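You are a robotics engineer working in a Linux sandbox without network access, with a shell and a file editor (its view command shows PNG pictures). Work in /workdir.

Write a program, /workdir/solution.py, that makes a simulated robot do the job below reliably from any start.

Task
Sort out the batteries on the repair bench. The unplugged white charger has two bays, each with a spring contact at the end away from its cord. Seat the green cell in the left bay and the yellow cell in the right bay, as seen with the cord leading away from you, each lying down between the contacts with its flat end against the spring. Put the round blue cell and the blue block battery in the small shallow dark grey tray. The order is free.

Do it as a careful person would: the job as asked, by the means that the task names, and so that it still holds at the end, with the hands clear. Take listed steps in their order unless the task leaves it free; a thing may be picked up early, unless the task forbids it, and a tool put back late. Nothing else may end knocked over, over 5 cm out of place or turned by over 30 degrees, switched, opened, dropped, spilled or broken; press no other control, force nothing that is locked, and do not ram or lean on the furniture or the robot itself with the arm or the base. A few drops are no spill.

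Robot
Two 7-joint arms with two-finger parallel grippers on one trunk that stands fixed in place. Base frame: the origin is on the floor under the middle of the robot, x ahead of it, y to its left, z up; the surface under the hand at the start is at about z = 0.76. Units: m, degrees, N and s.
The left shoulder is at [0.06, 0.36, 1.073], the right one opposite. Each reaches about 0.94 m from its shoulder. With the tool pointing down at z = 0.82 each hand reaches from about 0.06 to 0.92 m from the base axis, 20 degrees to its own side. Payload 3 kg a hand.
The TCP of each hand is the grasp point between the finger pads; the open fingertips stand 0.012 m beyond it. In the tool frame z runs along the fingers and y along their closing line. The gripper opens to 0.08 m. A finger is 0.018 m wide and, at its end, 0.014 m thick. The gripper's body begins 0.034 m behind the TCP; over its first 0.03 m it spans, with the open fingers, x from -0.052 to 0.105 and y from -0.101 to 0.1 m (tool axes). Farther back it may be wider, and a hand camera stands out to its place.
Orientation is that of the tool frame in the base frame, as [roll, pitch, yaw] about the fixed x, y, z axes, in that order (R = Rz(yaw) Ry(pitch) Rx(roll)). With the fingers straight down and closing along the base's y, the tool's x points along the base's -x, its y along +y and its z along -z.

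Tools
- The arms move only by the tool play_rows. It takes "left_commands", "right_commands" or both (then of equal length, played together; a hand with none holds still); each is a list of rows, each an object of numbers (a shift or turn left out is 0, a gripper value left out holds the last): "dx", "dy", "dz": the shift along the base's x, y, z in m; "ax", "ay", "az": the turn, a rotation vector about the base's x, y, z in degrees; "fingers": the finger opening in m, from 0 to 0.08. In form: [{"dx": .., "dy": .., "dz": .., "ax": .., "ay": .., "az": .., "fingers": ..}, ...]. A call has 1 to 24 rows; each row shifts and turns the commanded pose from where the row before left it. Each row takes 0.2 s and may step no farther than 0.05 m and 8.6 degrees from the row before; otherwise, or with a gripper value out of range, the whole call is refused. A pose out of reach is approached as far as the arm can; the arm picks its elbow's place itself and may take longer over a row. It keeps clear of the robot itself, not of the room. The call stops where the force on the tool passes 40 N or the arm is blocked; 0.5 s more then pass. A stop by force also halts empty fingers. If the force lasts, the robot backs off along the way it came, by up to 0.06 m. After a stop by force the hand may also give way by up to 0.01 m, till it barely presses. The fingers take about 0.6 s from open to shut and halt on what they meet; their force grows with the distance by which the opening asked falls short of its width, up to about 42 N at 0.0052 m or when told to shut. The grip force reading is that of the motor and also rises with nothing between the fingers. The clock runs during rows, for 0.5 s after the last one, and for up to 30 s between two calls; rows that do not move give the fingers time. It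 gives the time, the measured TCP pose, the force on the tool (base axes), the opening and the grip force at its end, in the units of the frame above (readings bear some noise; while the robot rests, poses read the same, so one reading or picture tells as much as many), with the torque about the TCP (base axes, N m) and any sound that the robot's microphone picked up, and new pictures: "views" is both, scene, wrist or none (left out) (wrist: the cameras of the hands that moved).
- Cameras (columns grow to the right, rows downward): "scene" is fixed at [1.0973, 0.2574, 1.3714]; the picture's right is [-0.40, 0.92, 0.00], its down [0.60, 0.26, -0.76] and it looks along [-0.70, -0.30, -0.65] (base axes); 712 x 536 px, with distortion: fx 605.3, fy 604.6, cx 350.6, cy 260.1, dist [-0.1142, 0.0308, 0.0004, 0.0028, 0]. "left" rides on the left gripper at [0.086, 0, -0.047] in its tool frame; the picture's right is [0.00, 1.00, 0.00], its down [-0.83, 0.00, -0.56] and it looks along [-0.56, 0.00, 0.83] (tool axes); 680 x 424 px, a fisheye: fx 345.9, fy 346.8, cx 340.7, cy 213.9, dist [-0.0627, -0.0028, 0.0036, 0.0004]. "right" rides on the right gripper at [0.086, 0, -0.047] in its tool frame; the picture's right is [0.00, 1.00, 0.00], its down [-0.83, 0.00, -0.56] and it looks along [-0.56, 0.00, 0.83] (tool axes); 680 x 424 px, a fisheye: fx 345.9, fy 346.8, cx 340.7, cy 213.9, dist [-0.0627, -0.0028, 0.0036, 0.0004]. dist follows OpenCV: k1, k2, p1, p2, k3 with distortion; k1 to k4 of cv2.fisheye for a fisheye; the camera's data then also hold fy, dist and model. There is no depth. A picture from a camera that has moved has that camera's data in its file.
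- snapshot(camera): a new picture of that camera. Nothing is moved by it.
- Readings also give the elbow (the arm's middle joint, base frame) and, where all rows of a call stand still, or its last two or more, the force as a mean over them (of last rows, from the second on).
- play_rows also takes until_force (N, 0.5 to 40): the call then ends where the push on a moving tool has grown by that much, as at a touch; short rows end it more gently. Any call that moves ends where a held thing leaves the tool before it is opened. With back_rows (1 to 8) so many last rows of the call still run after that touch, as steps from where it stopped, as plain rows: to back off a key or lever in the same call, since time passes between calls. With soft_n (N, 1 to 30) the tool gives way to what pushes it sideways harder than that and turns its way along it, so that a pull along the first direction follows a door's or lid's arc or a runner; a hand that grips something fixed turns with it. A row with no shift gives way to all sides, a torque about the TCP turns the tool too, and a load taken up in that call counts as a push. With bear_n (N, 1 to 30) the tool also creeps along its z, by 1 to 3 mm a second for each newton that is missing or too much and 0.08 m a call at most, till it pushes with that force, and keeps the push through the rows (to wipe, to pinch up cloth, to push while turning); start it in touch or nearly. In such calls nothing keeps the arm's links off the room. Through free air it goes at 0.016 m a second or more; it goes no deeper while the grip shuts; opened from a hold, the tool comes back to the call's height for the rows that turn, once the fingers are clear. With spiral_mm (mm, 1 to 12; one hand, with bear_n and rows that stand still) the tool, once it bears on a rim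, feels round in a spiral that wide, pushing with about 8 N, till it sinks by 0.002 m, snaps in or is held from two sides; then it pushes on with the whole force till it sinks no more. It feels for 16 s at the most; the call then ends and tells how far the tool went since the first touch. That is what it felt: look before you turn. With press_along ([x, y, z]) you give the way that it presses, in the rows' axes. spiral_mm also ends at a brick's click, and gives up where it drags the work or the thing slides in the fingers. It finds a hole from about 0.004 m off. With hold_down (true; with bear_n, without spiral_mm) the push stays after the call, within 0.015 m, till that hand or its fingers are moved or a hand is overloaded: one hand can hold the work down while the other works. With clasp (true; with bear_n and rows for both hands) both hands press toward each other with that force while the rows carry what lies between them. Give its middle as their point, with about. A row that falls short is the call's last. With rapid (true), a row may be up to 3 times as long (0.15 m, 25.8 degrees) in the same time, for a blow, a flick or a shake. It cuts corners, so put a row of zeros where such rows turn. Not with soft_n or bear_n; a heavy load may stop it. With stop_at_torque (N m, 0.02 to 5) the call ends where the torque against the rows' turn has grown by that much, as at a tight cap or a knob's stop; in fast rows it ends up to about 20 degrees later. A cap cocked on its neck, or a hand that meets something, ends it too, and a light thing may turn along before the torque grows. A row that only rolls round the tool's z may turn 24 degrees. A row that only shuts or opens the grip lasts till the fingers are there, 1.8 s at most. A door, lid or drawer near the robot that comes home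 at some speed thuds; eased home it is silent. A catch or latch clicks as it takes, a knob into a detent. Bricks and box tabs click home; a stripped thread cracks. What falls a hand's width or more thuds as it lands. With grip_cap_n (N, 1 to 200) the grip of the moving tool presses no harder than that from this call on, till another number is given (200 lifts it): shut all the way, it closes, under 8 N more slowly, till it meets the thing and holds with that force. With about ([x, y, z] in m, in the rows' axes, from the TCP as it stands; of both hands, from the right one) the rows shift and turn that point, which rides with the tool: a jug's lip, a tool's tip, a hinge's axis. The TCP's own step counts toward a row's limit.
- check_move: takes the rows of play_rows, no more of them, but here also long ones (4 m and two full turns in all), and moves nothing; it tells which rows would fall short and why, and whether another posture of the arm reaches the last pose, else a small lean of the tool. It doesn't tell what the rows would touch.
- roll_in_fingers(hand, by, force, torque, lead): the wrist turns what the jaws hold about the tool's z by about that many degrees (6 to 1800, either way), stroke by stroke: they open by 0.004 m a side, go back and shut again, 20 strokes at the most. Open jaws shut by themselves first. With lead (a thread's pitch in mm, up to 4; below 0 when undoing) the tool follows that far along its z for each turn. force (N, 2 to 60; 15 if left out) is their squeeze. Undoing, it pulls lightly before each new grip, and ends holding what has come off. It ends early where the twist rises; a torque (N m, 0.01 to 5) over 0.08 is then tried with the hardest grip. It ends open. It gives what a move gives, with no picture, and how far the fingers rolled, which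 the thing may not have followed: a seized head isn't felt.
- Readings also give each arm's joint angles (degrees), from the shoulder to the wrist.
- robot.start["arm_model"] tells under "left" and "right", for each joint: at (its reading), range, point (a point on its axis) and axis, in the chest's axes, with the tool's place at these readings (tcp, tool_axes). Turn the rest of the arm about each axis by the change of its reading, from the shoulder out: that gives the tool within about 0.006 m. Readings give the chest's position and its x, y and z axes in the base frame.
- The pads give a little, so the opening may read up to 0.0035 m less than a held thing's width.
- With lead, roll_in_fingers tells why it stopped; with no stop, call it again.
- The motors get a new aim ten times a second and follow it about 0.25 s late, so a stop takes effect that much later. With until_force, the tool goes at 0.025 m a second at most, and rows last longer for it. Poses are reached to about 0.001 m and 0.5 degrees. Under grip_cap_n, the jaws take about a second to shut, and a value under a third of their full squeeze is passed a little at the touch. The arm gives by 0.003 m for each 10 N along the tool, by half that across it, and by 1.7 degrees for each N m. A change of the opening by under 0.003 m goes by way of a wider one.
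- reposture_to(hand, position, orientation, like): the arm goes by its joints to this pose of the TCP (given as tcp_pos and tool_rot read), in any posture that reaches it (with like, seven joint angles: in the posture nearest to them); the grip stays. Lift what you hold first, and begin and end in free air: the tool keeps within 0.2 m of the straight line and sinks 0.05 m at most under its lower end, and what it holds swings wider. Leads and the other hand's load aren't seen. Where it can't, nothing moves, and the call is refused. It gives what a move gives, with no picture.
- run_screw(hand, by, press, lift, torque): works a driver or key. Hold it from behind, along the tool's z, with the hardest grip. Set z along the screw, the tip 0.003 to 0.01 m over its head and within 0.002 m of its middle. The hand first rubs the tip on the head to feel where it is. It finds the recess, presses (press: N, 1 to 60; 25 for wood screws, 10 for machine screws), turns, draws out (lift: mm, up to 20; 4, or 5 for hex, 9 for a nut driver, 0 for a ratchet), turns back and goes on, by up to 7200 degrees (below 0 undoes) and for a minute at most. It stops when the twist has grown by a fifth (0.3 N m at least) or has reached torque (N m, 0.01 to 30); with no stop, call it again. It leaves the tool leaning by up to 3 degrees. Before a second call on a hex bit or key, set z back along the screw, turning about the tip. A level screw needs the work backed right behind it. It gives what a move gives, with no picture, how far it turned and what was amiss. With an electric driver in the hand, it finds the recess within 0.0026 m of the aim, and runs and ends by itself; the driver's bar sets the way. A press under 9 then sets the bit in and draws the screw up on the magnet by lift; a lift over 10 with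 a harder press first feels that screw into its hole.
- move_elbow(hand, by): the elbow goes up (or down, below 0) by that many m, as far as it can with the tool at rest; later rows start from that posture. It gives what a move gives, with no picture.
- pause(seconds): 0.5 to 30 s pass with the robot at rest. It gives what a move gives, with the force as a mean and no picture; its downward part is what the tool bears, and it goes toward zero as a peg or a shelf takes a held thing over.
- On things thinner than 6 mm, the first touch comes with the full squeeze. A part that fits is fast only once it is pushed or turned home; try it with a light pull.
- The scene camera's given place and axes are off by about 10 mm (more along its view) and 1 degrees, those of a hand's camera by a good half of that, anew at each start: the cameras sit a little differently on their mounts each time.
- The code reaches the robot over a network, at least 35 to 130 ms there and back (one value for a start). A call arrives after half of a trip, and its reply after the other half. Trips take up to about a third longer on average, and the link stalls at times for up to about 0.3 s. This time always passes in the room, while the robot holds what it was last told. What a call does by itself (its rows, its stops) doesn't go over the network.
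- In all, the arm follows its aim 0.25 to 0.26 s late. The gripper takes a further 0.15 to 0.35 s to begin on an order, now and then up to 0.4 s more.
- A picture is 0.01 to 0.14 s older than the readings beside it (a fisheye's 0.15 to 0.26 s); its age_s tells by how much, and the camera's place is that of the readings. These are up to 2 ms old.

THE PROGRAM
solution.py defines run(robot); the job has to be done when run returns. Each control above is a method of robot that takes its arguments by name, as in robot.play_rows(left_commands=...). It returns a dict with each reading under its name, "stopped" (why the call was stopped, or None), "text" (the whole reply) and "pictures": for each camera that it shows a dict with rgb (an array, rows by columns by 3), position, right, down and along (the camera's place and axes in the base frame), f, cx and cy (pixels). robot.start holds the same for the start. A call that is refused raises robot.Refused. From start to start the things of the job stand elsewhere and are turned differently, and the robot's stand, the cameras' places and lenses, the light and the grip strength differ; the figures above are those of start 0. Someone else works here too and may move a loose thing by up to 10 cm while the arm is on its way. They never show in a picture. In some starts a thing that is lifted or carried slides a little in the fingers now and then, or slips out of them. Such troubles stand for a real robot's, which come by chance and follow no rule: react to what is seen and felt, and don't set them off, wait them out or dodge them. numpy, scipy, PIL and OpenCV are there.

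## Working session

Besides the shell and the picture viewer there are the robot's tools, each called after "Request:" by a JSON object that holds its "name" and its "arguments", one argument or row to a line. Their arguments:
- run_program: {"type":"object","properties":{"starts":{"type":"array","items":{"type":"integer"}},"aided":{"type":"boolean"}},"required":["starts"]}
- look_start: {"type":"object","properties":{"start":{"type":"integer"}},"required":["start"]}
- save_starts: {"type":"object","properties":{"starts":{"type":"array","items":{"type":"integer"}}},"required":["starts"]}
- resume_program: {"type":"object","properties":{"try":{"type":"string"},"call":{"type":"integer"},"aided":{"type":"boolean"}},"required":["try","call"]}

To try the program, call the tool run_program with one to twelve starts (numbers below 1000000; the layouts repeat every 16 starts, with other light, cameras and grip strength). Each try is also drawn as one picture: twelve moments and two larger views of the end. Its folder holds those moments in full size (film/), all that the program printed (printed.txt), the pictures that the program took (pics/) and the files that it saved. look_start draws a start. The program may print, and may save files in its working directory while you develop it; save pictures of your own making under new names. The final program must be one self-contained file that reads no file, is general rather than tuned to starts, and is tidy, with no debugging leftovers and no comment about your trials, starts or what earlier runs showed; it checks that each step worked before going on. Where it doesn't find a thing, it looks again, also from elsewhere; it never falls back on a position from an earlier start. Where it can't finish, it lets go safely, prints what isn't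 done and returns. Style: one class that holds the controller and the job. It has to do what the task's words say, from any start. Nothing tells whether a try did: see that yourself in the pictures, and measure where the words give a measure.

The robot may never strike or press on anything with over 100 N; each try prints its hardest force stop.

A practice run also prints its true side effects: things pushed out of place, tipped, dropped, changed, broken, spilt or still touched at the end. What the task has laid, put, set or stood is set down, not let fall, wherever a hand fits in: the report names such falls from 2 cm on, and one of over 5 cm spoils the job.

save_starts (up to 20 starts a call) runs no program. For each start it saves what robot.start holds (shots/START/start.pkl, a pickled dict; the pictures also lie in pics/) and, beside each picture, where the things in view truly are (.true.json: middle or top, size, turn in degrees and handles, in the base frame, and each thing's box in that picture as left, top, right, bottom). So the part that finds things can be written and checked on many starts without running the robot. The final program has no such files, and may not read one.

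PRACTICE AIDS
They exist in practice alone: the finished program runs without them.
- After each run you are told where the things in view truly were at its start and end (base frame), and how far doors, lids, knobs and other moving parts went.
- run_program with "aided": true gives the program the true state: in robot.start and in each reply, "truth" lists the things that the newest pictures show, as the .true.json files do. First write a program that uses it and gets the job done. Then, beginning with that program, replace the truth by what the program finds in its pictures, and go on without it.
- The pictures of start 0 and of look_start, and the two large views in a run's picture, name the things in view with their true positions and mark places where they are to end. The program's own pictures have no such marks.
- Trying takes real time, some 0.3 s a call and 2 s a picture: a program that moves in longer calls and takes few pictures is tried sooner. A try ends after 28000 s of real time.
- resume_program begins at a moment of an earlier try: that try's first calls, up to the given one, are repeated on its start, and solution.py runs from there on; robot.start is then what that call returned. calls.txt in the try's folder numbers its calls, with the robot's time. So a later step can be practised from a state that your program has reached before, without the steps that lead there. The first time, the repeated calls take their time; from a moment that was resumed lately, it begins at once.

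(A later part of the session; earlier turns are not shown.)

Request:
{"name": "run_program", "arguments": {
  "starts": [148,149,150,151,152,153,154,155,156,157,158,159]
}}

```text
start 148: the program ran to its end; ended at 443 s after 290 calls; force stops 0; side effects: none; picture: runs/031_start148/film.png
truly, at the start (base frame, m): rechargeable cell middle [0.644, 0.196, 0.767], turned 17.0 degrees; left charger bay top [0.708, -0.025, 0.786], turned -90.0 degrees; rechargeable cell middle [0.66, -0.18, 0.767], turned -90.0 degrees; right charger bay top [0.708, -0.075, 0.786], turned -90.0 degrees; rechargeable cell middle [0.594, -0.162, 0.767], turned 94.0 degrees; cell tray top [0.419, -0.01, 0.764], turned 85.0 degrees; block battery middle [0.675, 0.284, 0.784], turned -173.0 degrees; right spring contact middle [0.683, -0.075, 0.793], slid to -0.0 (shut 0.0, open 0.005); left spring contact middle [0.683, -0.025, 0.793], slid to -0.0 (shut 0.0, open 0.005); battery charger middle [0.73, -0.05, 0.779], turned -90.0 degrees; cell tray middle [0.419, -0.01, 0.766], turned 85.0 degrees; music disc middle [0.9, -0.265, 0.761], turned -90.0 degrees; lesson disc middle [0.845, -0.395, 0.761], turned -50.0 degrees
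truly, at the end (base frame, m): rechargeable cell middle [0.709, -0.024, 0.793], turned -91.0 degrees; left charger bay top [0.709, -0.025, 0.786], turned -91.0 degrees; rechargeable cell middle [0.708, -0.075, 0.793], turned -91.0 degrees; right charger bay top [0.708, -0.075, 0.786], turned -91.0 degrees; rechargeable cell middle [0.42, -0.024, 0.771], turned 85.0 degrees; cell tray top [0.419, -0.01, 0.764], turned 85.0 degrees; block battery middle [0.419, 0.005, 0.788], turned 175.0 degrees
truly, parts that move: right spring contact slides from 0 (shut) to 5 (open) mm: -0 at the start, -0 to 2.5 on the way, 2 at the end; left spring contact slides from 0 (shut) to 5 (open) mm: -0 at the start, -0 to 2.5 on the way, 1.9 at the end; tool drawer slides from 0 (shut) to 320 (open) mm: 0 at the start, 0 to 0 on the way, 0 at the end; lead drawer slides from 0 (shut) to 320 (open) mm: 0 at the start, 0 to 0 on the way, 0 at the end; soldering station switch turns from -12 (shut) to 12 (open) degrees: -12 at the start, -12 to -12 on the way, -12 at the end; heat knob turns from 0 (shut) to 270 (open) degrees: 0 at the start, 0 to 0 on the way, 0 at the end; disc player play key slides from 0 (shut) to 2 (open) mm: -0 at the start, -0 to -0 on the way, -0 at the end
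The green cell: it slipped out of the fingers.
All four batteries are in place.

start 149: the program ran to its end; ended at 491 s after 310 calls; force stops 0; side effects: none; picture: runs/031_start149/film.png
truly, at the start (base frame, m): rechargeable cell middle [0.743, 0.175, 0.767], turned 107.0 degrees; left charger bay top [0.808, 0.075, 0.786], turned -90.0 degrees; rechargeable cell middle [0.76, -0.08, 0.767], turned -90.0 degrees; right charger bay top [0.808, 0.025, 0.786], turned -90.0 degrees; rechargeable cell middle [0.692, -0.063, 0.767], turned -174.0 degrees; cell tray top [0.574, 0.216, 0.764], turned -172.0 degrees; block battery middle [0.731, 0.281, 0.784], turned 40.0 degrees; cell tray middle [0.574, 0.216, 0.766], turned -172.0 degrees; left spring contact middle [0.783, 0.075, 0.793], slid to -0.0 (shut 0.0, open 0.005); tool drawer middle [0.63, 0.385, 0.623], slid to 0.0 (shut 0.0, open 0.32); right spring contact middle [0.783, 0.025, 0.793], slid to -0.0 (shut 0.0, open 0.005); battery charger middle [0.83, 0.05, 0.779], turned -90.0 degrees
truly, at the end (base frame, m): rechargeable cell middle [0.809, 0.073, 0.793], turned -90.0 degrees; left charger bay top [0.808, 0.074, 0.786], turned -90.0 degrees; rechargeable cell middle [0.809, 0.025, 0.793], turned -90.0 degrees; right charger bay top [0.808, 0.024, 0.786], turned -90.0 degrees; rechargeable cell middle [0.589, 0.217, 0.771], turned -172.0 degrees; cell tray top [0.574, 0.216, 0.764], turned -172.0 degrees; block battery middle [0.559, 0.215, 0.788], turned 99.0 degrees
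truly, parts that move: left spring contact slides from 0 (shut) to 5 (open) mm: -0 at the start, -0 to 2.3 on the way, 1.9 at the end; tool drawer slides from 0 (shut) to 320 (open) mm: 0 at the start, 0 to 0 on the way, 0 at the end; right spring contact slides from 0 (shut) to 5 (open) mm: -0 at the start, -0 to 2.3 on the way, 2 at the end; lead drawer slides from 0 (shut) to 320 (open) mm: 0 at the start, 0 to 0 on the way, 0 at the end; heat knob turns from 0 (shut) to 270 (open) degrees: 0 at the start, 0 to 0 on the way, 0 at the end; soldering station switch turns from -12 (shut) to 12 (open) degrees: -12 at the start, -12 to -12 on the way, -12 at the end
The blue cell: it is no longer where it was.
All four batteries are in place.

start 150: the program ran to its end; ended at 418 s after 286 calls; force stops 0; side effects: none; picture: runs/031_start150/film.png
truly, at the start (base frame, m): rechargeable cell middle [0.648, 0.163, 0.767], turned -54.0 degrees; left charger bay top [0.708, -0.025, 0.786], turned -90.0 degrees; rechargeable cell middle [0.645, -0.177, 0.767], turned -156.0 degrees; right charger bay top [0.708, -0.075, 0.786], turned -90.0 degrees; rechargeable cell middle [0.562, -0.163, 0.767], turned -38.0 degrees; cell tray top [0.555, 0.028, 0.764], turned -86.0 degrees; block battery middle [0.771, 0.171, 0.784], turned -159.0 degrees; right spring contact middle [0.683, -0.075, 0.793], slid to -0.0 (shut 0.0, open 0.005); cell tray middle [0.555, 0.028, 0.766], turned -86.0 degrees; left spring contact middle [0.683, -0.025, 0.793], slid to -0.0 (shut 0.0, open 0.005); open pedal shell middle [0.84, 0.345, 0.778], turned -114.0 degrees; battery charger middle [0.73, -0.05, 0.779], turned -90.0 degrees; pedal circuit board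 middle [0.865, 0.2, 0.77], turned -86.0 degrees; tool drawer middle [0.53, 0.285, 0.623], slid to 0.0 (shut 0.0, open 0.32); pliers middle [0.724, 0.525, 0.768], turned -62.0 degrees; lead drawer middle [0.53, -0.385, 0.623], slid to 0.0 (shut 0.0, open 0.32)
truly, at the end (base frame, m): rechargeable cell middle [0.707, -0.025, 0.793], turned -90.0 degrees; left charger bay top [0.707, -0.025, 0.786], turned -90.0 degrees; rechargeable cell middle [0.707, -0.074, 0.793], turned -90.0 degrees; right charger bay top [0.707, -0.075, 0.786], turned -90.0 degrees; rechargeable cell middle [0.558, 0.007, 0.771], turned -88.0 degrees; cell tray top [0.555, 0.028, 0.764], turned -86.0 degrees; block battery middle [0.552, 0.043, 0.777], turned -41.0 degrees
truly, parts that move: right spring contact slides from 0 (shut) to 5 (open) mm: -0 at the start, -0 to 2.6 on the way, 2 at the end; left spring contact slides from 0 (shut) to 5 (open) mm: -0 at the start, -0 to 2.8 on the way, 1.9 at the end; tool drawer slides from 0 (shut) to 320 (open) mm: 0 at the start, 0 to 0 on the way, 0 at the end; lead drawer slides from 0 (shut) to 320 (open) mm: 0 at the start, 0 to 0 on the way, 0 at the end; disc player lid turns from 0 (shut) to 95 (open) degrees: -0 at the start, -0 to -0 on the way, -0 at the end; soldering station switch turns from -12 (shut) to 12 (open) degrees: -12 at the start, -12 to -12 on the way, -12 at the end; heat knob turns from 0 (shut) to 270 (open) degrees: 0 at the start, 0 to 0 on the way, 0 at the end; disc player play key slides from 0 (shut) to 2 (open) mm: -0 at the start, -0 to -0 on the way, -0 at the end
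The block battery: it slipped out of the fingers.
All four batteries are in place.

start 151: the program ran to its end; ended at 516 s after 341 calls; force stops 0; side effects: none; picture: runs/031_start151/film.png
truly, at the start (base frame, m): rechargeable cell middle [0.676, 0.163, 0.767], turned -96.0 degrees; left charger bay top [0.708, 0.025, 0.786], turned -90.0 degrees; rechargeable cell middle [0.679, -0.124, 0.767], turned -38.0 degrees; right charger bay top [0.708, -0.025, 0.786], turned -90.0 degrees; rechargeable cell middle [0.56, -0.13, 0.767], turned -90.0 degrees; cell tray top [0.572, 0.046, 0.764], turned -136.0 degrees; block battery middle [0.557, 0.318, 0.784], turned 174.0 degrees; right spring contact middle [0.683, -0.025, 0.793], slid to -0.0 (shut 0.0, open 0.005); left spring contact middle [0.683, 0.025, 0.793], slid to -0.0 (shut 0.0, open 0.005); cell tray middle [0.572, 0.046, 0.766], turned -136.0 degrees; battery charger middle [0.73, 0.0, 0.779], turned -90.0 degrees
truly, at the end (base frame, m): rechargeable cell middle [0.709, 0.024, 0.793], turned -91.0 degrees; left charger bay top [0.708, 0.025, 0.786], turned -91.0 degrees; rechargeable cell middle [0.708, -0.024, 0.793], turned -91.0 degrees; right charger bay top [0.708, -0.025, 0.786], turned -91.0 degrees; rechargeable cell middle [0.55, 0.022, 0.771], turned 44.0 degrees; cell tray top [0.572, 0.046, 0.764], turned -136.0 degrees; block battery middle [0.582, 0.053, 0.777], turned 76.0 degrees
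truly, parts that move: right spring contact slides from 0 (shut) to 5 (open) mm: -0 at the start, -0 to 3 on the way, 2 at the end; left spring contact slides from 0 (shut) to 5 (open) mm: -0 at the start, -0 to 2.6 on the way, 1.9 at the end; lead drawer slides from 0 (shut) to 320 (open) mm: 0 at the start, 0 to 0 on the way, 0 at the end; heat knob turns from 0 (shut) to 270 (open) degrees: 0 at the start, 0 to 0 on the way, 0 at the end; tool drawer slides from 0 (shut) to 320 (open) mm: 0 at the start, 0 to 0 on the way, 0 at the end; disc player lid turns from 0 (shut) to 95 (open) degrees: -0 at the start, -0 to -0 on the way, -0 at the end
The block battery: it slipped out of the fingers.
The block battery: it slipped out of the fingers.
All four batteries are in place.

start 152: the program ran to its end; ended at 613 s after 382 calls; force stops 0; side effects: none; picture: runs/031_start152/film.png
truly, at the start (base frame, m): rechargeable cell middle [0.777, 0.216, 0.767], turned 95.0 degrees; left charger bay top [0.808, 0.025, 0.786], turned -90.0 degrees; rechargeable cell middle [0.764, -0.148, 0.767], turned -99.0 degrees; right charger bay top [0.808, -0.025, 0.786], turned -90.0 degrees; rechargeable cell middle [0.66, -0.13, 0.767], turned -90.0 degrees; cell tray top [0.522, 0.178, 0.764], turned -133.0 degrees; block battery middle [0.488, 0.089, 0.784], turned 60.0 degrees; cell tray middle [0.522, 0.178, 0.766], turned -133.0 degrees; tool drawer middle [0.63, 0.335, 0.623], slid to 0.0 (shut 0.0, open 0.32); pliers middle [0.824, 0.575, 0.768], turned -62.0 degrees; open pedal shell middle [0.94, 0.395, 0.778], turned -114.0 degrees; left spring contact middle [0.783, 0.025, 0.793], slid to -0.0 (shut 0.0, open 0.005); right spring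 contact middle [0.783, -0.025, 0.793], slid to -0.0 (shut 0.0, open 0.005); pedal circuit board middle [0.965, 0.25, 0.77], turned -86.0 degrees
truly, at the end (base frame, m): rechargeable cell middle [0.809, 0.024, 0.793], turned -89.0 degrees; left charger bay top [0.809, 0.025, 0.786], turned -89.0 degrees; rechargeable cell middle [0.809, -0.024, 0.793], turned 91.0 degrees; right charger bay top [0.809, -0.025, 0.786], turned -89.0 degrees; rechargeable cell middle [0.513, 0.167, 0.771], turned -134.0 degrees; cell tray top [0.523, 0.178, 0.764], turned -133.0 degrees; block battery middle [0.532, 0.189, 0.788], turned 137.0 degrees
truly, parts that move: tool drawer slides from 0 (shut) to 320 (open) mm: 0 at the start, 0 to 0 on the way, 0 at the end; left spring contact slides from 0 (shut) to 5 (open) mm: -0 at the start, -0 to 2.4 on the way, 1.9 at the end; right spring contact slides from 0 (shut) to 5 (open) mm: -0 at the start, -0 to 2.6 on the way, 2 at the end; lead drawer slides from 0 (shut) to 320 (open) mm: 0 at the start, 0 to 0 on the way, 0 at the end; soldering station switch turns from -12 (shut) to 12 (open) degrees: -12 at the start, -12 to -12 on the way, -12 at the end; cleaning cupboard door turns from 0 (shut) to 100 (open) degrees: 0 at the start, 0 to 0 on the way, 0 at the end; heat knob turns from 0 (shut) to 270 (open) degrees: 0 at the start, 0 to 0 on the way, 0 at the end; disc player lid turns from 0 (shut) to 95 (open) degrees: -0 at the start, -0 to -0 on the way, -0 at the end
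The green cell: it slipped out of the fingers.
The green cell: it slipped out of the fingers.
The green cell: it slipped out of the fingers.
All four batteries are in place.

start 153: the program ran to its end; ended at 467 s after 296 calls; force stops 0; side effects: none; picture: runs/031_start153/film.png
truly, at the start (base frame, m): rechargeable cell middle [0.677, 0.165, 0.767], turned -40.0 degrees; left charger bay top [0.708, 0.025, 0.786], turned -90.0 degrees; rechargeable cell middle [0.673, -0.105, 0.767], turned 39.0 degrees; right charger bay top [0.708, -0.025, 0.786], turned -90.0 degrees; rechargeable cell middle [0.593, -0.122, 0.767], turned 121.0 degrees; cell tray top [0.395, 0.033, 0.764], turned 107.0 degrees; block battery middle [0.747, 0.125, 0.784], turned -117.0 degrees; left spring contact middle [0.683, 0.025, 0.793], slid to -0.0 (shut 0.0, open 0.005); right spring contact middle [0.683, -0.025, 0.793], slid to -0.0 (shut 0.0, open 0.005); cell tray middle [0.395, 0.033, 0.766], turned 107.0 degrees; battery charger middle [0.73, 0.0, 0.779], turned -90.0 degrees; pedal circuit board middle [0.865, 0.25, 0.77], turned -86.0 degrees; open pedal shell middle [0.84, 0.395, 0.778], turned -114.0 degrees
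truly, at the end (base frame, m): rechargeable cell middle [0.709, 0.023, 0.793], turned -90.0 degrees; left charger bay top [0.708, 0.024, 0.786], turned -90.0 degrees; rechargeable cell middle [0.709, -0.024, 0.793], turned -90.0 degrees; right charger bay top [0.708, -0.026, 0.786], turned -90.0 degrees; rechargeable cell middle [0.398, 0.019, 0.771], turned 107.0 degrees; cell tray top [0.395, 0.033, 0.764], turned 107.0 degrees; block battery middle [0.391, 0.047, 0.788], turned -163.0 degrees
truly, parts that move: left spring contact slides from 0 (shut) to 5 (open) mm: -0 at the start, -0 to 2.1 on the way, 1.9 at the end; right spring contact slides from 0 (shut) to 5 (open) mm: -0 at the start, -0 to 3 on the way, 2 at the end; lead drawer slides from 0 (shut) to 320 (open) mm: 0 at the start, 0 to 0 on the way, 0 at the end; tool drawer slides from 0 (shut) to 320 (open) mm: 0 at the start, 0 to 0 on the way, 0 at the end; soldering station switch turns from -12 (shut) to 12 (open) degrees: -12 at the start, -12 to -12 on the way, -12 at the end; heat knob turns from 0 (shut) to 270 (open) degrees: 0 at the start, 0 to 0 on the way, 0 at the end; disc player play key slides from 0 (shut) to 2 (open) mm: -0 at the start, -0 to -0 on the way, -0 at the end
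The blue cell: it is no longer where it was.
All four batteries are in place.

start 154: the program ran to its end; ended at 518 s after 339 calls; force stops 0; side effects: none; picture: runs/031_start154/film.png
truly, at the start (base frame, m): rechargeable cell middle [0.767, 0.17, 0.767], turned 116.0 degrees; left charger bay top [0.808, 0.025, 0.786], turned -90.0 degrees; rechargeable cell middle [0.785, -0.104, 0.767], turned 156.0 degrees; right charger bay top [0.808, -0.025, 0.786], turned -90.0 degrees; rechargeable cell middle [0.689, -0.124, 0.767], turned 38.0 degrees; cell tray top [0.509, -0.021, 0.764], turned -151.0 degrees; block battery middle [0.748, 0.283, 0.784], turned 65.0 degrees; cell tray middle [0.509, -0.021, 0.766], turned -151.0 degrees; right spring contact middle [0.783, -0.025, 0.793], slid to -0.0 (shut 0.0, open 0.005); left spring contact middle [0.783, 0.025, 0.793], slid to -0.0 (shut 0.0, open 0.005)
truly, at the end (base frame, m): rechargeable cell middle [0.81, 0.023, 0.793], turned -90.0 degrees; left charger bay top [0.809, 0.026, 0.786], turned -90.0 degrees; rechargeable cell middle [0.81, -0.025, 0.793], turned -90.0 degrees; right charger bay top [0.809, -0.024, 0.786], turned -90.0 degrees; rechargeable cell middle [0.523, -0.013, 0.771], turned 29.0 degrees; cell tray top [0.509, -0.021, 0.764], turned -151.0 degrees; block battery middle [0.496, -0.029, 0.788], turned -61.0 degrees
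truly, parts that move: right spring contact slides from 0 (shut) to 5 (open) mm: -0 at the start, -0 to 2.2 on the way, 2 at the end; left spring contact slides from 0 (shut) to 5 (open) mm: -0 at the start, -0 to 2.3 on the way, 1.9 at the end; lead drawer slides from 0 (shut) to 320 (open) mm: 0 at the start, 0 to 0 on the way, 0 at the end; tool drawer slides from 0 (shut) to 320 (open) mm: 0 at the start, 0 to 0 on the way, 0 at the end; heat knob turns from 0 (shut) to 270 (open) degrees: 0 at the start, 0 to 0 on the way, 0 at the end; soldering station switch turns from -12 (shut) to 12 (open) degrees: -12 at the start, -12 to -12 on the way, -12 at the end; disc player lid turns from 0 (shut) to 95 (open) degrees: -0 at the start, -0 to -0 on the way, -0 at the end
All four batteries are in place.

start 155: the program ran to its end; ended at 485 s after 313 calls; force stops 0; side effects: none; picture: runs/031_start155/film.png
truly, at the start (base frame, m): rechargeable cell middle [0.718, 0.099, 0.767], turned -20.0 degrees; left charger bay top [0.758, -0.025, 0.786], turned -90.0 degrees; rechargeable cell middle [0.71, -0.18, 0.767], turned -90.0 degrees; right charger bay top [0.758, -0.075, 0.786], turned -90.0 degrees; rechargeable cell middle [0.64, -0.165, 0.767], turned 62.0 degrees; cell tray top [0.439, -0.059, 0.764], turned 119.0 degrees; block battery middle [0.496, 0.065, 0.784], turned 18.0 degrees; right spring contact middle [0.733, -0.075, 0.793], slid to -0.0 (shut 0.0, open 0.005); left spring contact middle [0.733, -0.025, 0.793], slid to -0.0 (shut 0.0, open 0.005); battery charger middle [0.78, -0.05, 0.779], turned -90.0 degrees; lesson disc middle [0.895, -0.395, 0.761], turned -50.0 degrees; open pedal shell middle [0.89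, 0.345, 0.778], turned -114.0 degrees; pedal circuit board middle [0.915, 0.2, 0.77], turned -86.0 degrees; cell tray middle [0.439, -0.059, 0.766], turned 119.0 degrees; music disc middle [0.95, -0.265, 0.761], turned -90.0 degrees; pliers middle [0.774, 0.526, 0.768], turned -62.0 degrees
truly, at the end (base frame, m): rechargeable cell middle [0.759, -0.024, 0.793], turned -90.0 degrees; left charger bay top [0.759, -0.025, 0.786], turned -90.0 degrees; rechargeable cell middle [0.759, -0.074, 0.793], turned -90.0 degrees; right charger bay top [0.759, -0.075, 0.786], turned -90.0 degrees; rechargeable cell middle [0.445, -0.072, 0.771], turned 119.0 degrees; cell tray top [0.439, -0.059, 0.764], turned 119.0 degrees; block battery middle [0.432, -0.046, 0.788], turned 28.0 degrees
truly, parts that move: right spring contact slides from 0 (shut) to 5 (open) mm: -0 at the start, -0 to 2.7 on the way, 2 at the end; left spring contact slides from 0 (shut) to 5 (open) mm: -0 at the start, -0 to 2.5 on the way, 1.9 at the end; disc player lid turns from 0 (shut) to 95 (open) degrees: -0 at the start, -0 to -0 on the way, -0 at the end; lead drawer slides from 0 (shut) to 320 (open) mm: 0 at the start, 0 to 0 on the way, 0 at the end; disc player play key slides from 0 (shut) to 2 (open) mm: -0 at the start, -0 to -0 on the way, -0 at the end; tool drawer slides from 0 (shut) to 320 (open) mm: 0 at the start, 0 to 0 on the way, 0 at the end; heat knob turns from 0 (shut) to 270 (open) degrees: 0 at the start, 0 to 0 on the way, 0 at the end; soldering station switch turns from -12 (shut) to 12 (open) degrees: -12 at the start, -12 to -12 on the way, -12 at the end
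The green cell: it is no longer where it was.
All four batteries are in place.

start 156: the program ran to its end; ended at 669 s after 438 calls; force stops 0; side effects: none; picture: runs/031_start156/film.png
truly, at the start (base frame, m): rechargeable cell middle [0.748, 0.162, 0.767], turned 75.0 degrees; left charger bay top [0.808, -0.025, 0.786], turned -90.0 degrees; rechargeable cell middle [0.754, -0.196, 0.767], turned 104.0 degrees; right charger bay top [0.808, -0.075, 0.786], turned -90.0 degrees; rechargeable cell middle [0.699, -0.191, 0.767], turned 19.0 degrees; cell tray top [0.498, -0.215, 0.764], turned 43.0 degrees; block battery middle [0.744, 0.208, 0.784], turned 9.0 degrees; cell tray middle [0.498, -0.215, 0.766], turned 43.0 degrees; left spring contact middle [0.783, -0.025, 0.793], slid to -0.0 (shut 0.0, open 0.005); tool drawer middle [0.63, 0.285, 0.623], slid to 0.0 (shut 0.0, open 0.32); right spring contact middle [0.783, -0.075, 0.793], slid to -0.0 (shut 0.0, open 0.005); battery charger middle [0.83, -0.05, 0.779], turned -90.0 degrees; open pedal shell middle [0.94, 0.345, 0.778], turned -114.0 degrees; pedal circuit board middle [0.965, 0.2, 0.77], turned -86.0 degrees; pliers middle [0.824, 0.525, 0.768], turned -62.0 degrees
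truly, at the end (base frame, m): rechargeable cell middle [0.81, -0.027, 0.793], turned -90.0 degrees; left charger bay top [0.81, -0.026, 0.786], turned -90.0 degrees; rechargeable cell middle [0.81, -0.074, 0.793], turned -89.0 degrees; right charger bay top [0.81, -0.076, 0.786], turned -90.0 degrees; rechargeable cell middle [0.506, -0.202, 0.771], turned -136.0 degrees; cell tray top [0.498, -0.215, 0.764], turned 43.0 degrees; block battery middle [0.489, -0.225, 0.788], turned -47.0 degrees; cell tray middle [0.498, -0.215, 0.766], turned 43.0 degrees
truly, parts that move: left spring contact slides from 0 (shut) to 5 (open) mm: -0 at the start, -0 to 2.8 on the way, 1.9 at the end; tool drawer slides from 0 (shut) to 320 (open) mm: 0 at the start, 0 to 0 on the way, 0 at the end; right spring contact slides from 0 (shut) to 5 (open) mm: -0 at the start, -0 to 2.5 on the way, 2 at the end; lead drawer slides from 0 (shut) to 320 (open) mm: 0 at the start, 0 to 0 on the way, 0 at the end; soldering station switch turns from -12 (shut) to 12 (open) degrees: -12 at the start, -12 to -12 on the way, -12 at the end; heat knob turns from 0 (shut) to 270 (open) degrees: 0 at the start, 0 to 0 on the way, 0 at the end
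The blue cell: it is no longer where it was.
The green cell: it slipped out of the fingers.
The yellow cell: it slipped out of the fingers.
The yellow cell: it slipped out of the fingers.
All four batteries are in place.

start 157: the program ran to its end; ended at 572 s after 369 calls; force stops 0; side effects: none; picture: runs/031_start157/film.png
truly, at the start (base frame, m): rechargeable cell middle [0.659, 0.243, 0.767], turned -150.0 degrees; left charger bay top [0.708, 0.025, 0.786], turned -90.0 degrees; rechargeable cell middle [0.665, -0.109, 0.767], turned -92.0 degrees; right charger bay top [0.708, -0.025, 0.786], turned -90.0 degrees; rechargeable cell middle [0.582, -0.112, 0.767], turned 41.0 degrees; cell tray top [0.408, 0.183, 0.764], turned 109.0 degrees; block battery middle [0.518, 0.299, 0.784], turned -21.0 degrees; right spring contact middle [0.683, -0.025, 0.793], slid to -0.0 (shut 0.0, open 0.005); left spring contact middle [0.683, 0.025, 0.793], slid to -0.0 (shut 0.0, open 0.005); cell tray middle [0.408, 0.183, 0.766], turned 109.0 degrees; battery charger middle [0.73, 0.0, 0.779], turned -90.0 degrees; open pedal shell middle [0.84, 0.395, 0.778], turned -114.0 degrees; pliers middle [0.724, 0.575, 0.768], turned -62.0 degrees; pedal circuit board middle [0.865, 0.25, 0.77], turned -86.0 degrees; tool drawer middle [0.53, 0.335, 0.623], slid to 0.0 (shut 0.0, open 0.32)
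truly, at the end (base frame, m): rechargeable cell middle [0.709, 0.024, 0.793], turned 89.0 degrees; left charger bay top [0.709, 0.026, 0.786], turned -91.0 degrees; rechargeable cell middle [0.709, -0.023, 0.793], turned -91.0 degrees; right charger bay top [0.708, -0.024, 0.786], turned -91.0 degrees; rechargeable cell middle [0.412, 0.169, 0.771], turned 109.0 degrees; cell tray top [0.408, 0.183, 0.764], turned 109.0 degrees; block battery middle [0.404, 0.194, 0.788], turned 18.0 degrees; cell tray middle [0.408, 0.183, 0.766], turned 109.0 degrees
truly, parts that move: right spring contact slides from 0 (shut) to 5 (open) mm: -0 at the start, -0 to 2.2 on the way, 2 at the end; left spring contact slides from 0 (shut) to 5 (open) mm: -0 at the start, -0 to 2.2 on the way, 1.9 at the end; tool drawer slides from 0 (shut) to 320 (open) mm: 0 at the start, 0 to 0 on the way, 0 at the end; lead drawer slides from 0 (shut) to 320 (open) mm: 0 at the start, 0 to 0 on the way, 0 at the end; soldering station switch turns from -12 (shut) to 12 (open) degrees: -12 at the start, -12 to -12 on the way, -12 at the end; heat knob turns from 0 (shut) to 270 (open) degrees: 0 at the start, 0 to 0 on the way, 0 at the end; disc player play key slides from 0 (shut) to 2 (open) mm: -0 at the start, -0 to -0 on the way, -0 at the end; disc player lid turns from 0 (shut) to 95 (open) degrees: -0 at the start, -0 to -0 on the way, -0 at the end
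The blue cell: it slipped out of the fingers.
The blue cell: it slipped out of the fingers.
The green cell: it slipped out of the fingers.
The green cell: it slipped out of the fingers.
All four batteries are in place.

start 158: the program ran to its end; ended at 420 s after 271 calls; force stops 0; side effects: none; picture: runs/031_start158/film.png
truly, at the start (base frame, m): rechargeable cell middle [0.74, 0.151, 0.767], turned 158.0 degrees; left charger bay top [0.808, 0.075, 0.786], turned -90.0 degrees; rechargeable cell middle [0.746, -0.07, 0.767], turned -122.0 degrees; right charger bay top [0.808, 0.025, 0.786], turned -90.0 degrees; rechargeable cell middle [0.683, -0.068, 0.767], turned -91.0 degrees; cell tray top [0.511, 0.034, 0.764], turned 1.0 degrees; block battery middle [0.609, 0.424, 0.784], turned 161.0 degrees; cell tray middle [0.511, 0.034, 0.766], turned 1.0 degrees; right spring contact middle [0.783, 0.025, 0.793], slid to -0.0 (shut 0.0, open 0.005); left spring contact middle [0.783, 0.075, 0.793], slid to -0.0 (shut 0.0, open 0.005); battery charger middle [0.83, 0.05, 0.779], turned -90.0 degrees
truly, at the end (base frame, m): rechargeable cell middle [0.808, 0.074, 0.793], turned -91.0 degrees; left charger bay top [0.808, 0.075, 0.786], turned -91.0 degrees; rechargeable cell middle [0.808, 0.024, 0.793], turned -91.0 degrees; right charger bay top [0.808, 0.025, 0.786], turned -91.0 degrees; rechargeable cell middle [0.526, 0.035, 0.771], turned -179.0 degrees; cell tray top [0.511, 0.034, 0.764], turned 1.0 degrees; block battery middle [0.495, 0.033, 0.788], turned 90.0 degrees
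truly, parts that move: right spring contact slides from 0 (shut) to 5 (open) mm: -0 at the start, -0 to 2.4 on the way, 2 at the end; left spring contact slides from 0 (shut) to 5 (open) mm: -0 at the start, -0 to 2.2 on the way, 1.9 at the end; lead drawer slides from 0 (shut) to 320 (open) mm: 0 at the start, 0 to 0 on the way, 0 at the end; tool drawer slides from 0 (shut) to 320 (open) mm: 0 at the start, 0 to 0 on the way, 0 at the end; disc player lid turns from 0 (shut) to 95 (open) degrees: -0 at the start, -0 to -0 on the way, -0 at the end; heat knob turns from 0 (shut) to 270 (open) degrees: 0 at the start, 0 to 0 on the way, 0 at the end
All four batteries are in place.

start 159: the program ran to its end; ended at 501 s after 329 calls; force stops 0; side effects: none; picture: runs/031_start159/film.png
truly, at the start (base frame, m): rechargeable cell middle [0.694, 0.138, 0.767], turned -61.0 degrees; left charger bay top [0.758, 0.075, 0.786], turned -90.0 degrees; rechargeable cell middle [0.71, -0.08, 0.767], turned -90.0 degrees; right charger bay top [0.758, 0.025, 0.786], turned -90.0 degrees; rechargeable cell middle [0.638, -0.076, 0.767], turned -100.0 degrees; cell tray top [0.524, -0.086, 0.764], turned 73.0 degrees; block battery middle [0.611, 0.402, 0.784], turned 19.0 degrees; cell tray middle [0.524, -0.086, 0.766], turned 73.0 degrees; left spring contact middle [0.733, 0.075, 0.793], slid to -0.0 (shut 0.0, open 0.005); right spring contact middle [0.733, 0.025, 0.793], slid to -0.0 (shut 0.0, open 0.005)
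truly, at the end (base frame, m): rechargeable cell middle [0.76, 0.073, 0.793], turned -90.0 degrees; left charger bay top [0.759, 0.075, 0.786], turned -90.0 degrees; rechargeable cell middle [0.759, 0.026, 0.793], turned 89.0 degrees; right charger bay top [0.759, 0.025, 0.786], turned -90.0 degrees; rechargeable cell middle [0.529, -0.071, 0.771], turned -107.0 degrees; cell tray top [0.524, -0.086, 0.764], turned 73.0 degrees; block battery middle [0.519, -0.1, 0.788], turned -17.0 degrees
truly, parts that move: left spring contact slides from 0 (shut) to 5 (open) mm: -0 at the start, -0 to 2.5 on the way, 1.9 at the end; right spring contact slides from 0 (shut) to 5 (open) mm: -0 at the start, -0 to 2.3 on the way, 2 at the end; lead drawer slides from 0 (shut) to 320 (open) mm: 0 at the start, 0 to 0 on the way, 0 at the end; tool drawer slides from 0 (shut) to 320 (open) mm: 0 at the start, 0 to 0 on the way, 0 at the end; disc player play key slides from 0 (shut) to 2 (open) mm: -0 at the start, -0 to -0 on the way, -0 at the end
The yellow cell: it is no longer where it was.
The yellow cell: it slipped out of the fingers.
The yellow cell: it slipped out of the fingers.
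All four batteries are in place.
```

```bash
cd /workdir && md5sum solution.py && python pv.py 031 152:809,-25 157:709,26 159:759,25; ls v
```

```text
fc612648b89bbf2c1ea2f6e94e51e407  solution.py
a.png
b.png
b1.txt
b132.png
helds.pkl
k11.npy
pol25.png
sc0.png
sc1.png
sc2.png
sc3.png
```

View /workdir/v/a.png

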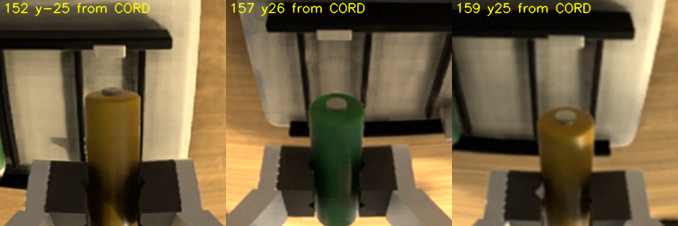

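```bash
cd /workdir && cat pv.py && ls && ls tries 2>/dev/null | tail -20
```

```text
"""pv.py RUN start:x,y[,x,y] ... : polarity pictures from the try's own pictures (no log needed)"""
from rl import *
import json
ims=[];lab=[]
run=int(sys.argv[1])
for a in sys.argv[2:]:
    st,xy=a.split(':'); d=f'runs/{run:03d}_start{st}/pics'
    fs=sorted((f for f in glob.glob(d+'/*.png') if not os.path.basename(f).startswith('000_')),key=lambda f:int(os.path.basename(f).split('_')[0]))
    vs=[]
    for f in fs:
        p=json.load(open(f[:-4]+'.json')); pose=frame(p['position']); pose[:3,:3]=np.c_[p['right'],p['down'],p['along']]
        cam=frame((0.086,0,-0.047)); cam[:3,:3]=np.c_[[0,1,0],[-.83,0,-.56],[-.56,0,.83]]
        vs.append(SimpleNamespace(picture=p,pose=pose,tool=pose@inv(cam),file=f))
    for bay in np.array(xy.split(','),float).reshape(-1,2)/1000:
        i=max(k for k,v in enumerate(vs) if v.tool[2,3]<0.815 and norm(v.tool[:2,3]-bay)<0.022)
        v=vs[i-1]; v.rgb=np.array(Image.open(v.file).convert('RGB')).astype(float); v.clear=np.ones(v.rgb.shape[:2],bool)
        ims.append(crop(v,[],centre=(v.picture['cx'],300),half=110,gain=110/np.median(v.rgb[200:,240:440])*0.8,out=226)); lab.append(f"{st} y{bay[1]*1000:.0f} from {'CORD' if v.pose[0,3]>bay[0] else 'SPRING'}")
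sheet(ims,min(6,len(ims)),labels=lab)
b1.py
b2.pkl
b2.py
b3.py
base.py
bm.py
c1.py
c2.py
c3.py
c4.py
c5.py
cal0.pkl
cal0b.pkl
cam0.py
col.py
corr0.npy
dev.py
drop.py
e1.py
e2.py
e3.py
e4.py
e5.py
ed.py
final_v1.py
final_v2.py
final_v3.py
fitgeo.py
fitgeo2.py
g1.py
g2.py
g3.py
geo.pkl
h1.py
h2.py
h3.py
h4.py
h5.py
h6.py
k1.py
k10.py
k11.py
k12.py
k2.py
k3.py
k4.py
k5.py
k6.py
k7.py
k8.py
k8b.py
k9.py
m0.pkl
mk.sh
mkpol.py
mkset.py
mont.py
old1_v1.py
old1_v2.py
old1_v3.py
old2_v1.py
old2_v2.py
old2_v3.py
ov.py
p1_vision.py
p2_job.py
pics
pol.pkl
ps.py
pv.py
q1.py
q2.py
q3.py
q4.py
q5.py
q6.py
r1.py
r2.py
r3.py
rl.py
runs
shots
single.pkl
sol.py
solA.py
solution.py
stage.py
start0
t1.py
t2.py
t3.py
t4.py
t5.py
t6.py
t7.py
tab.py
v
```

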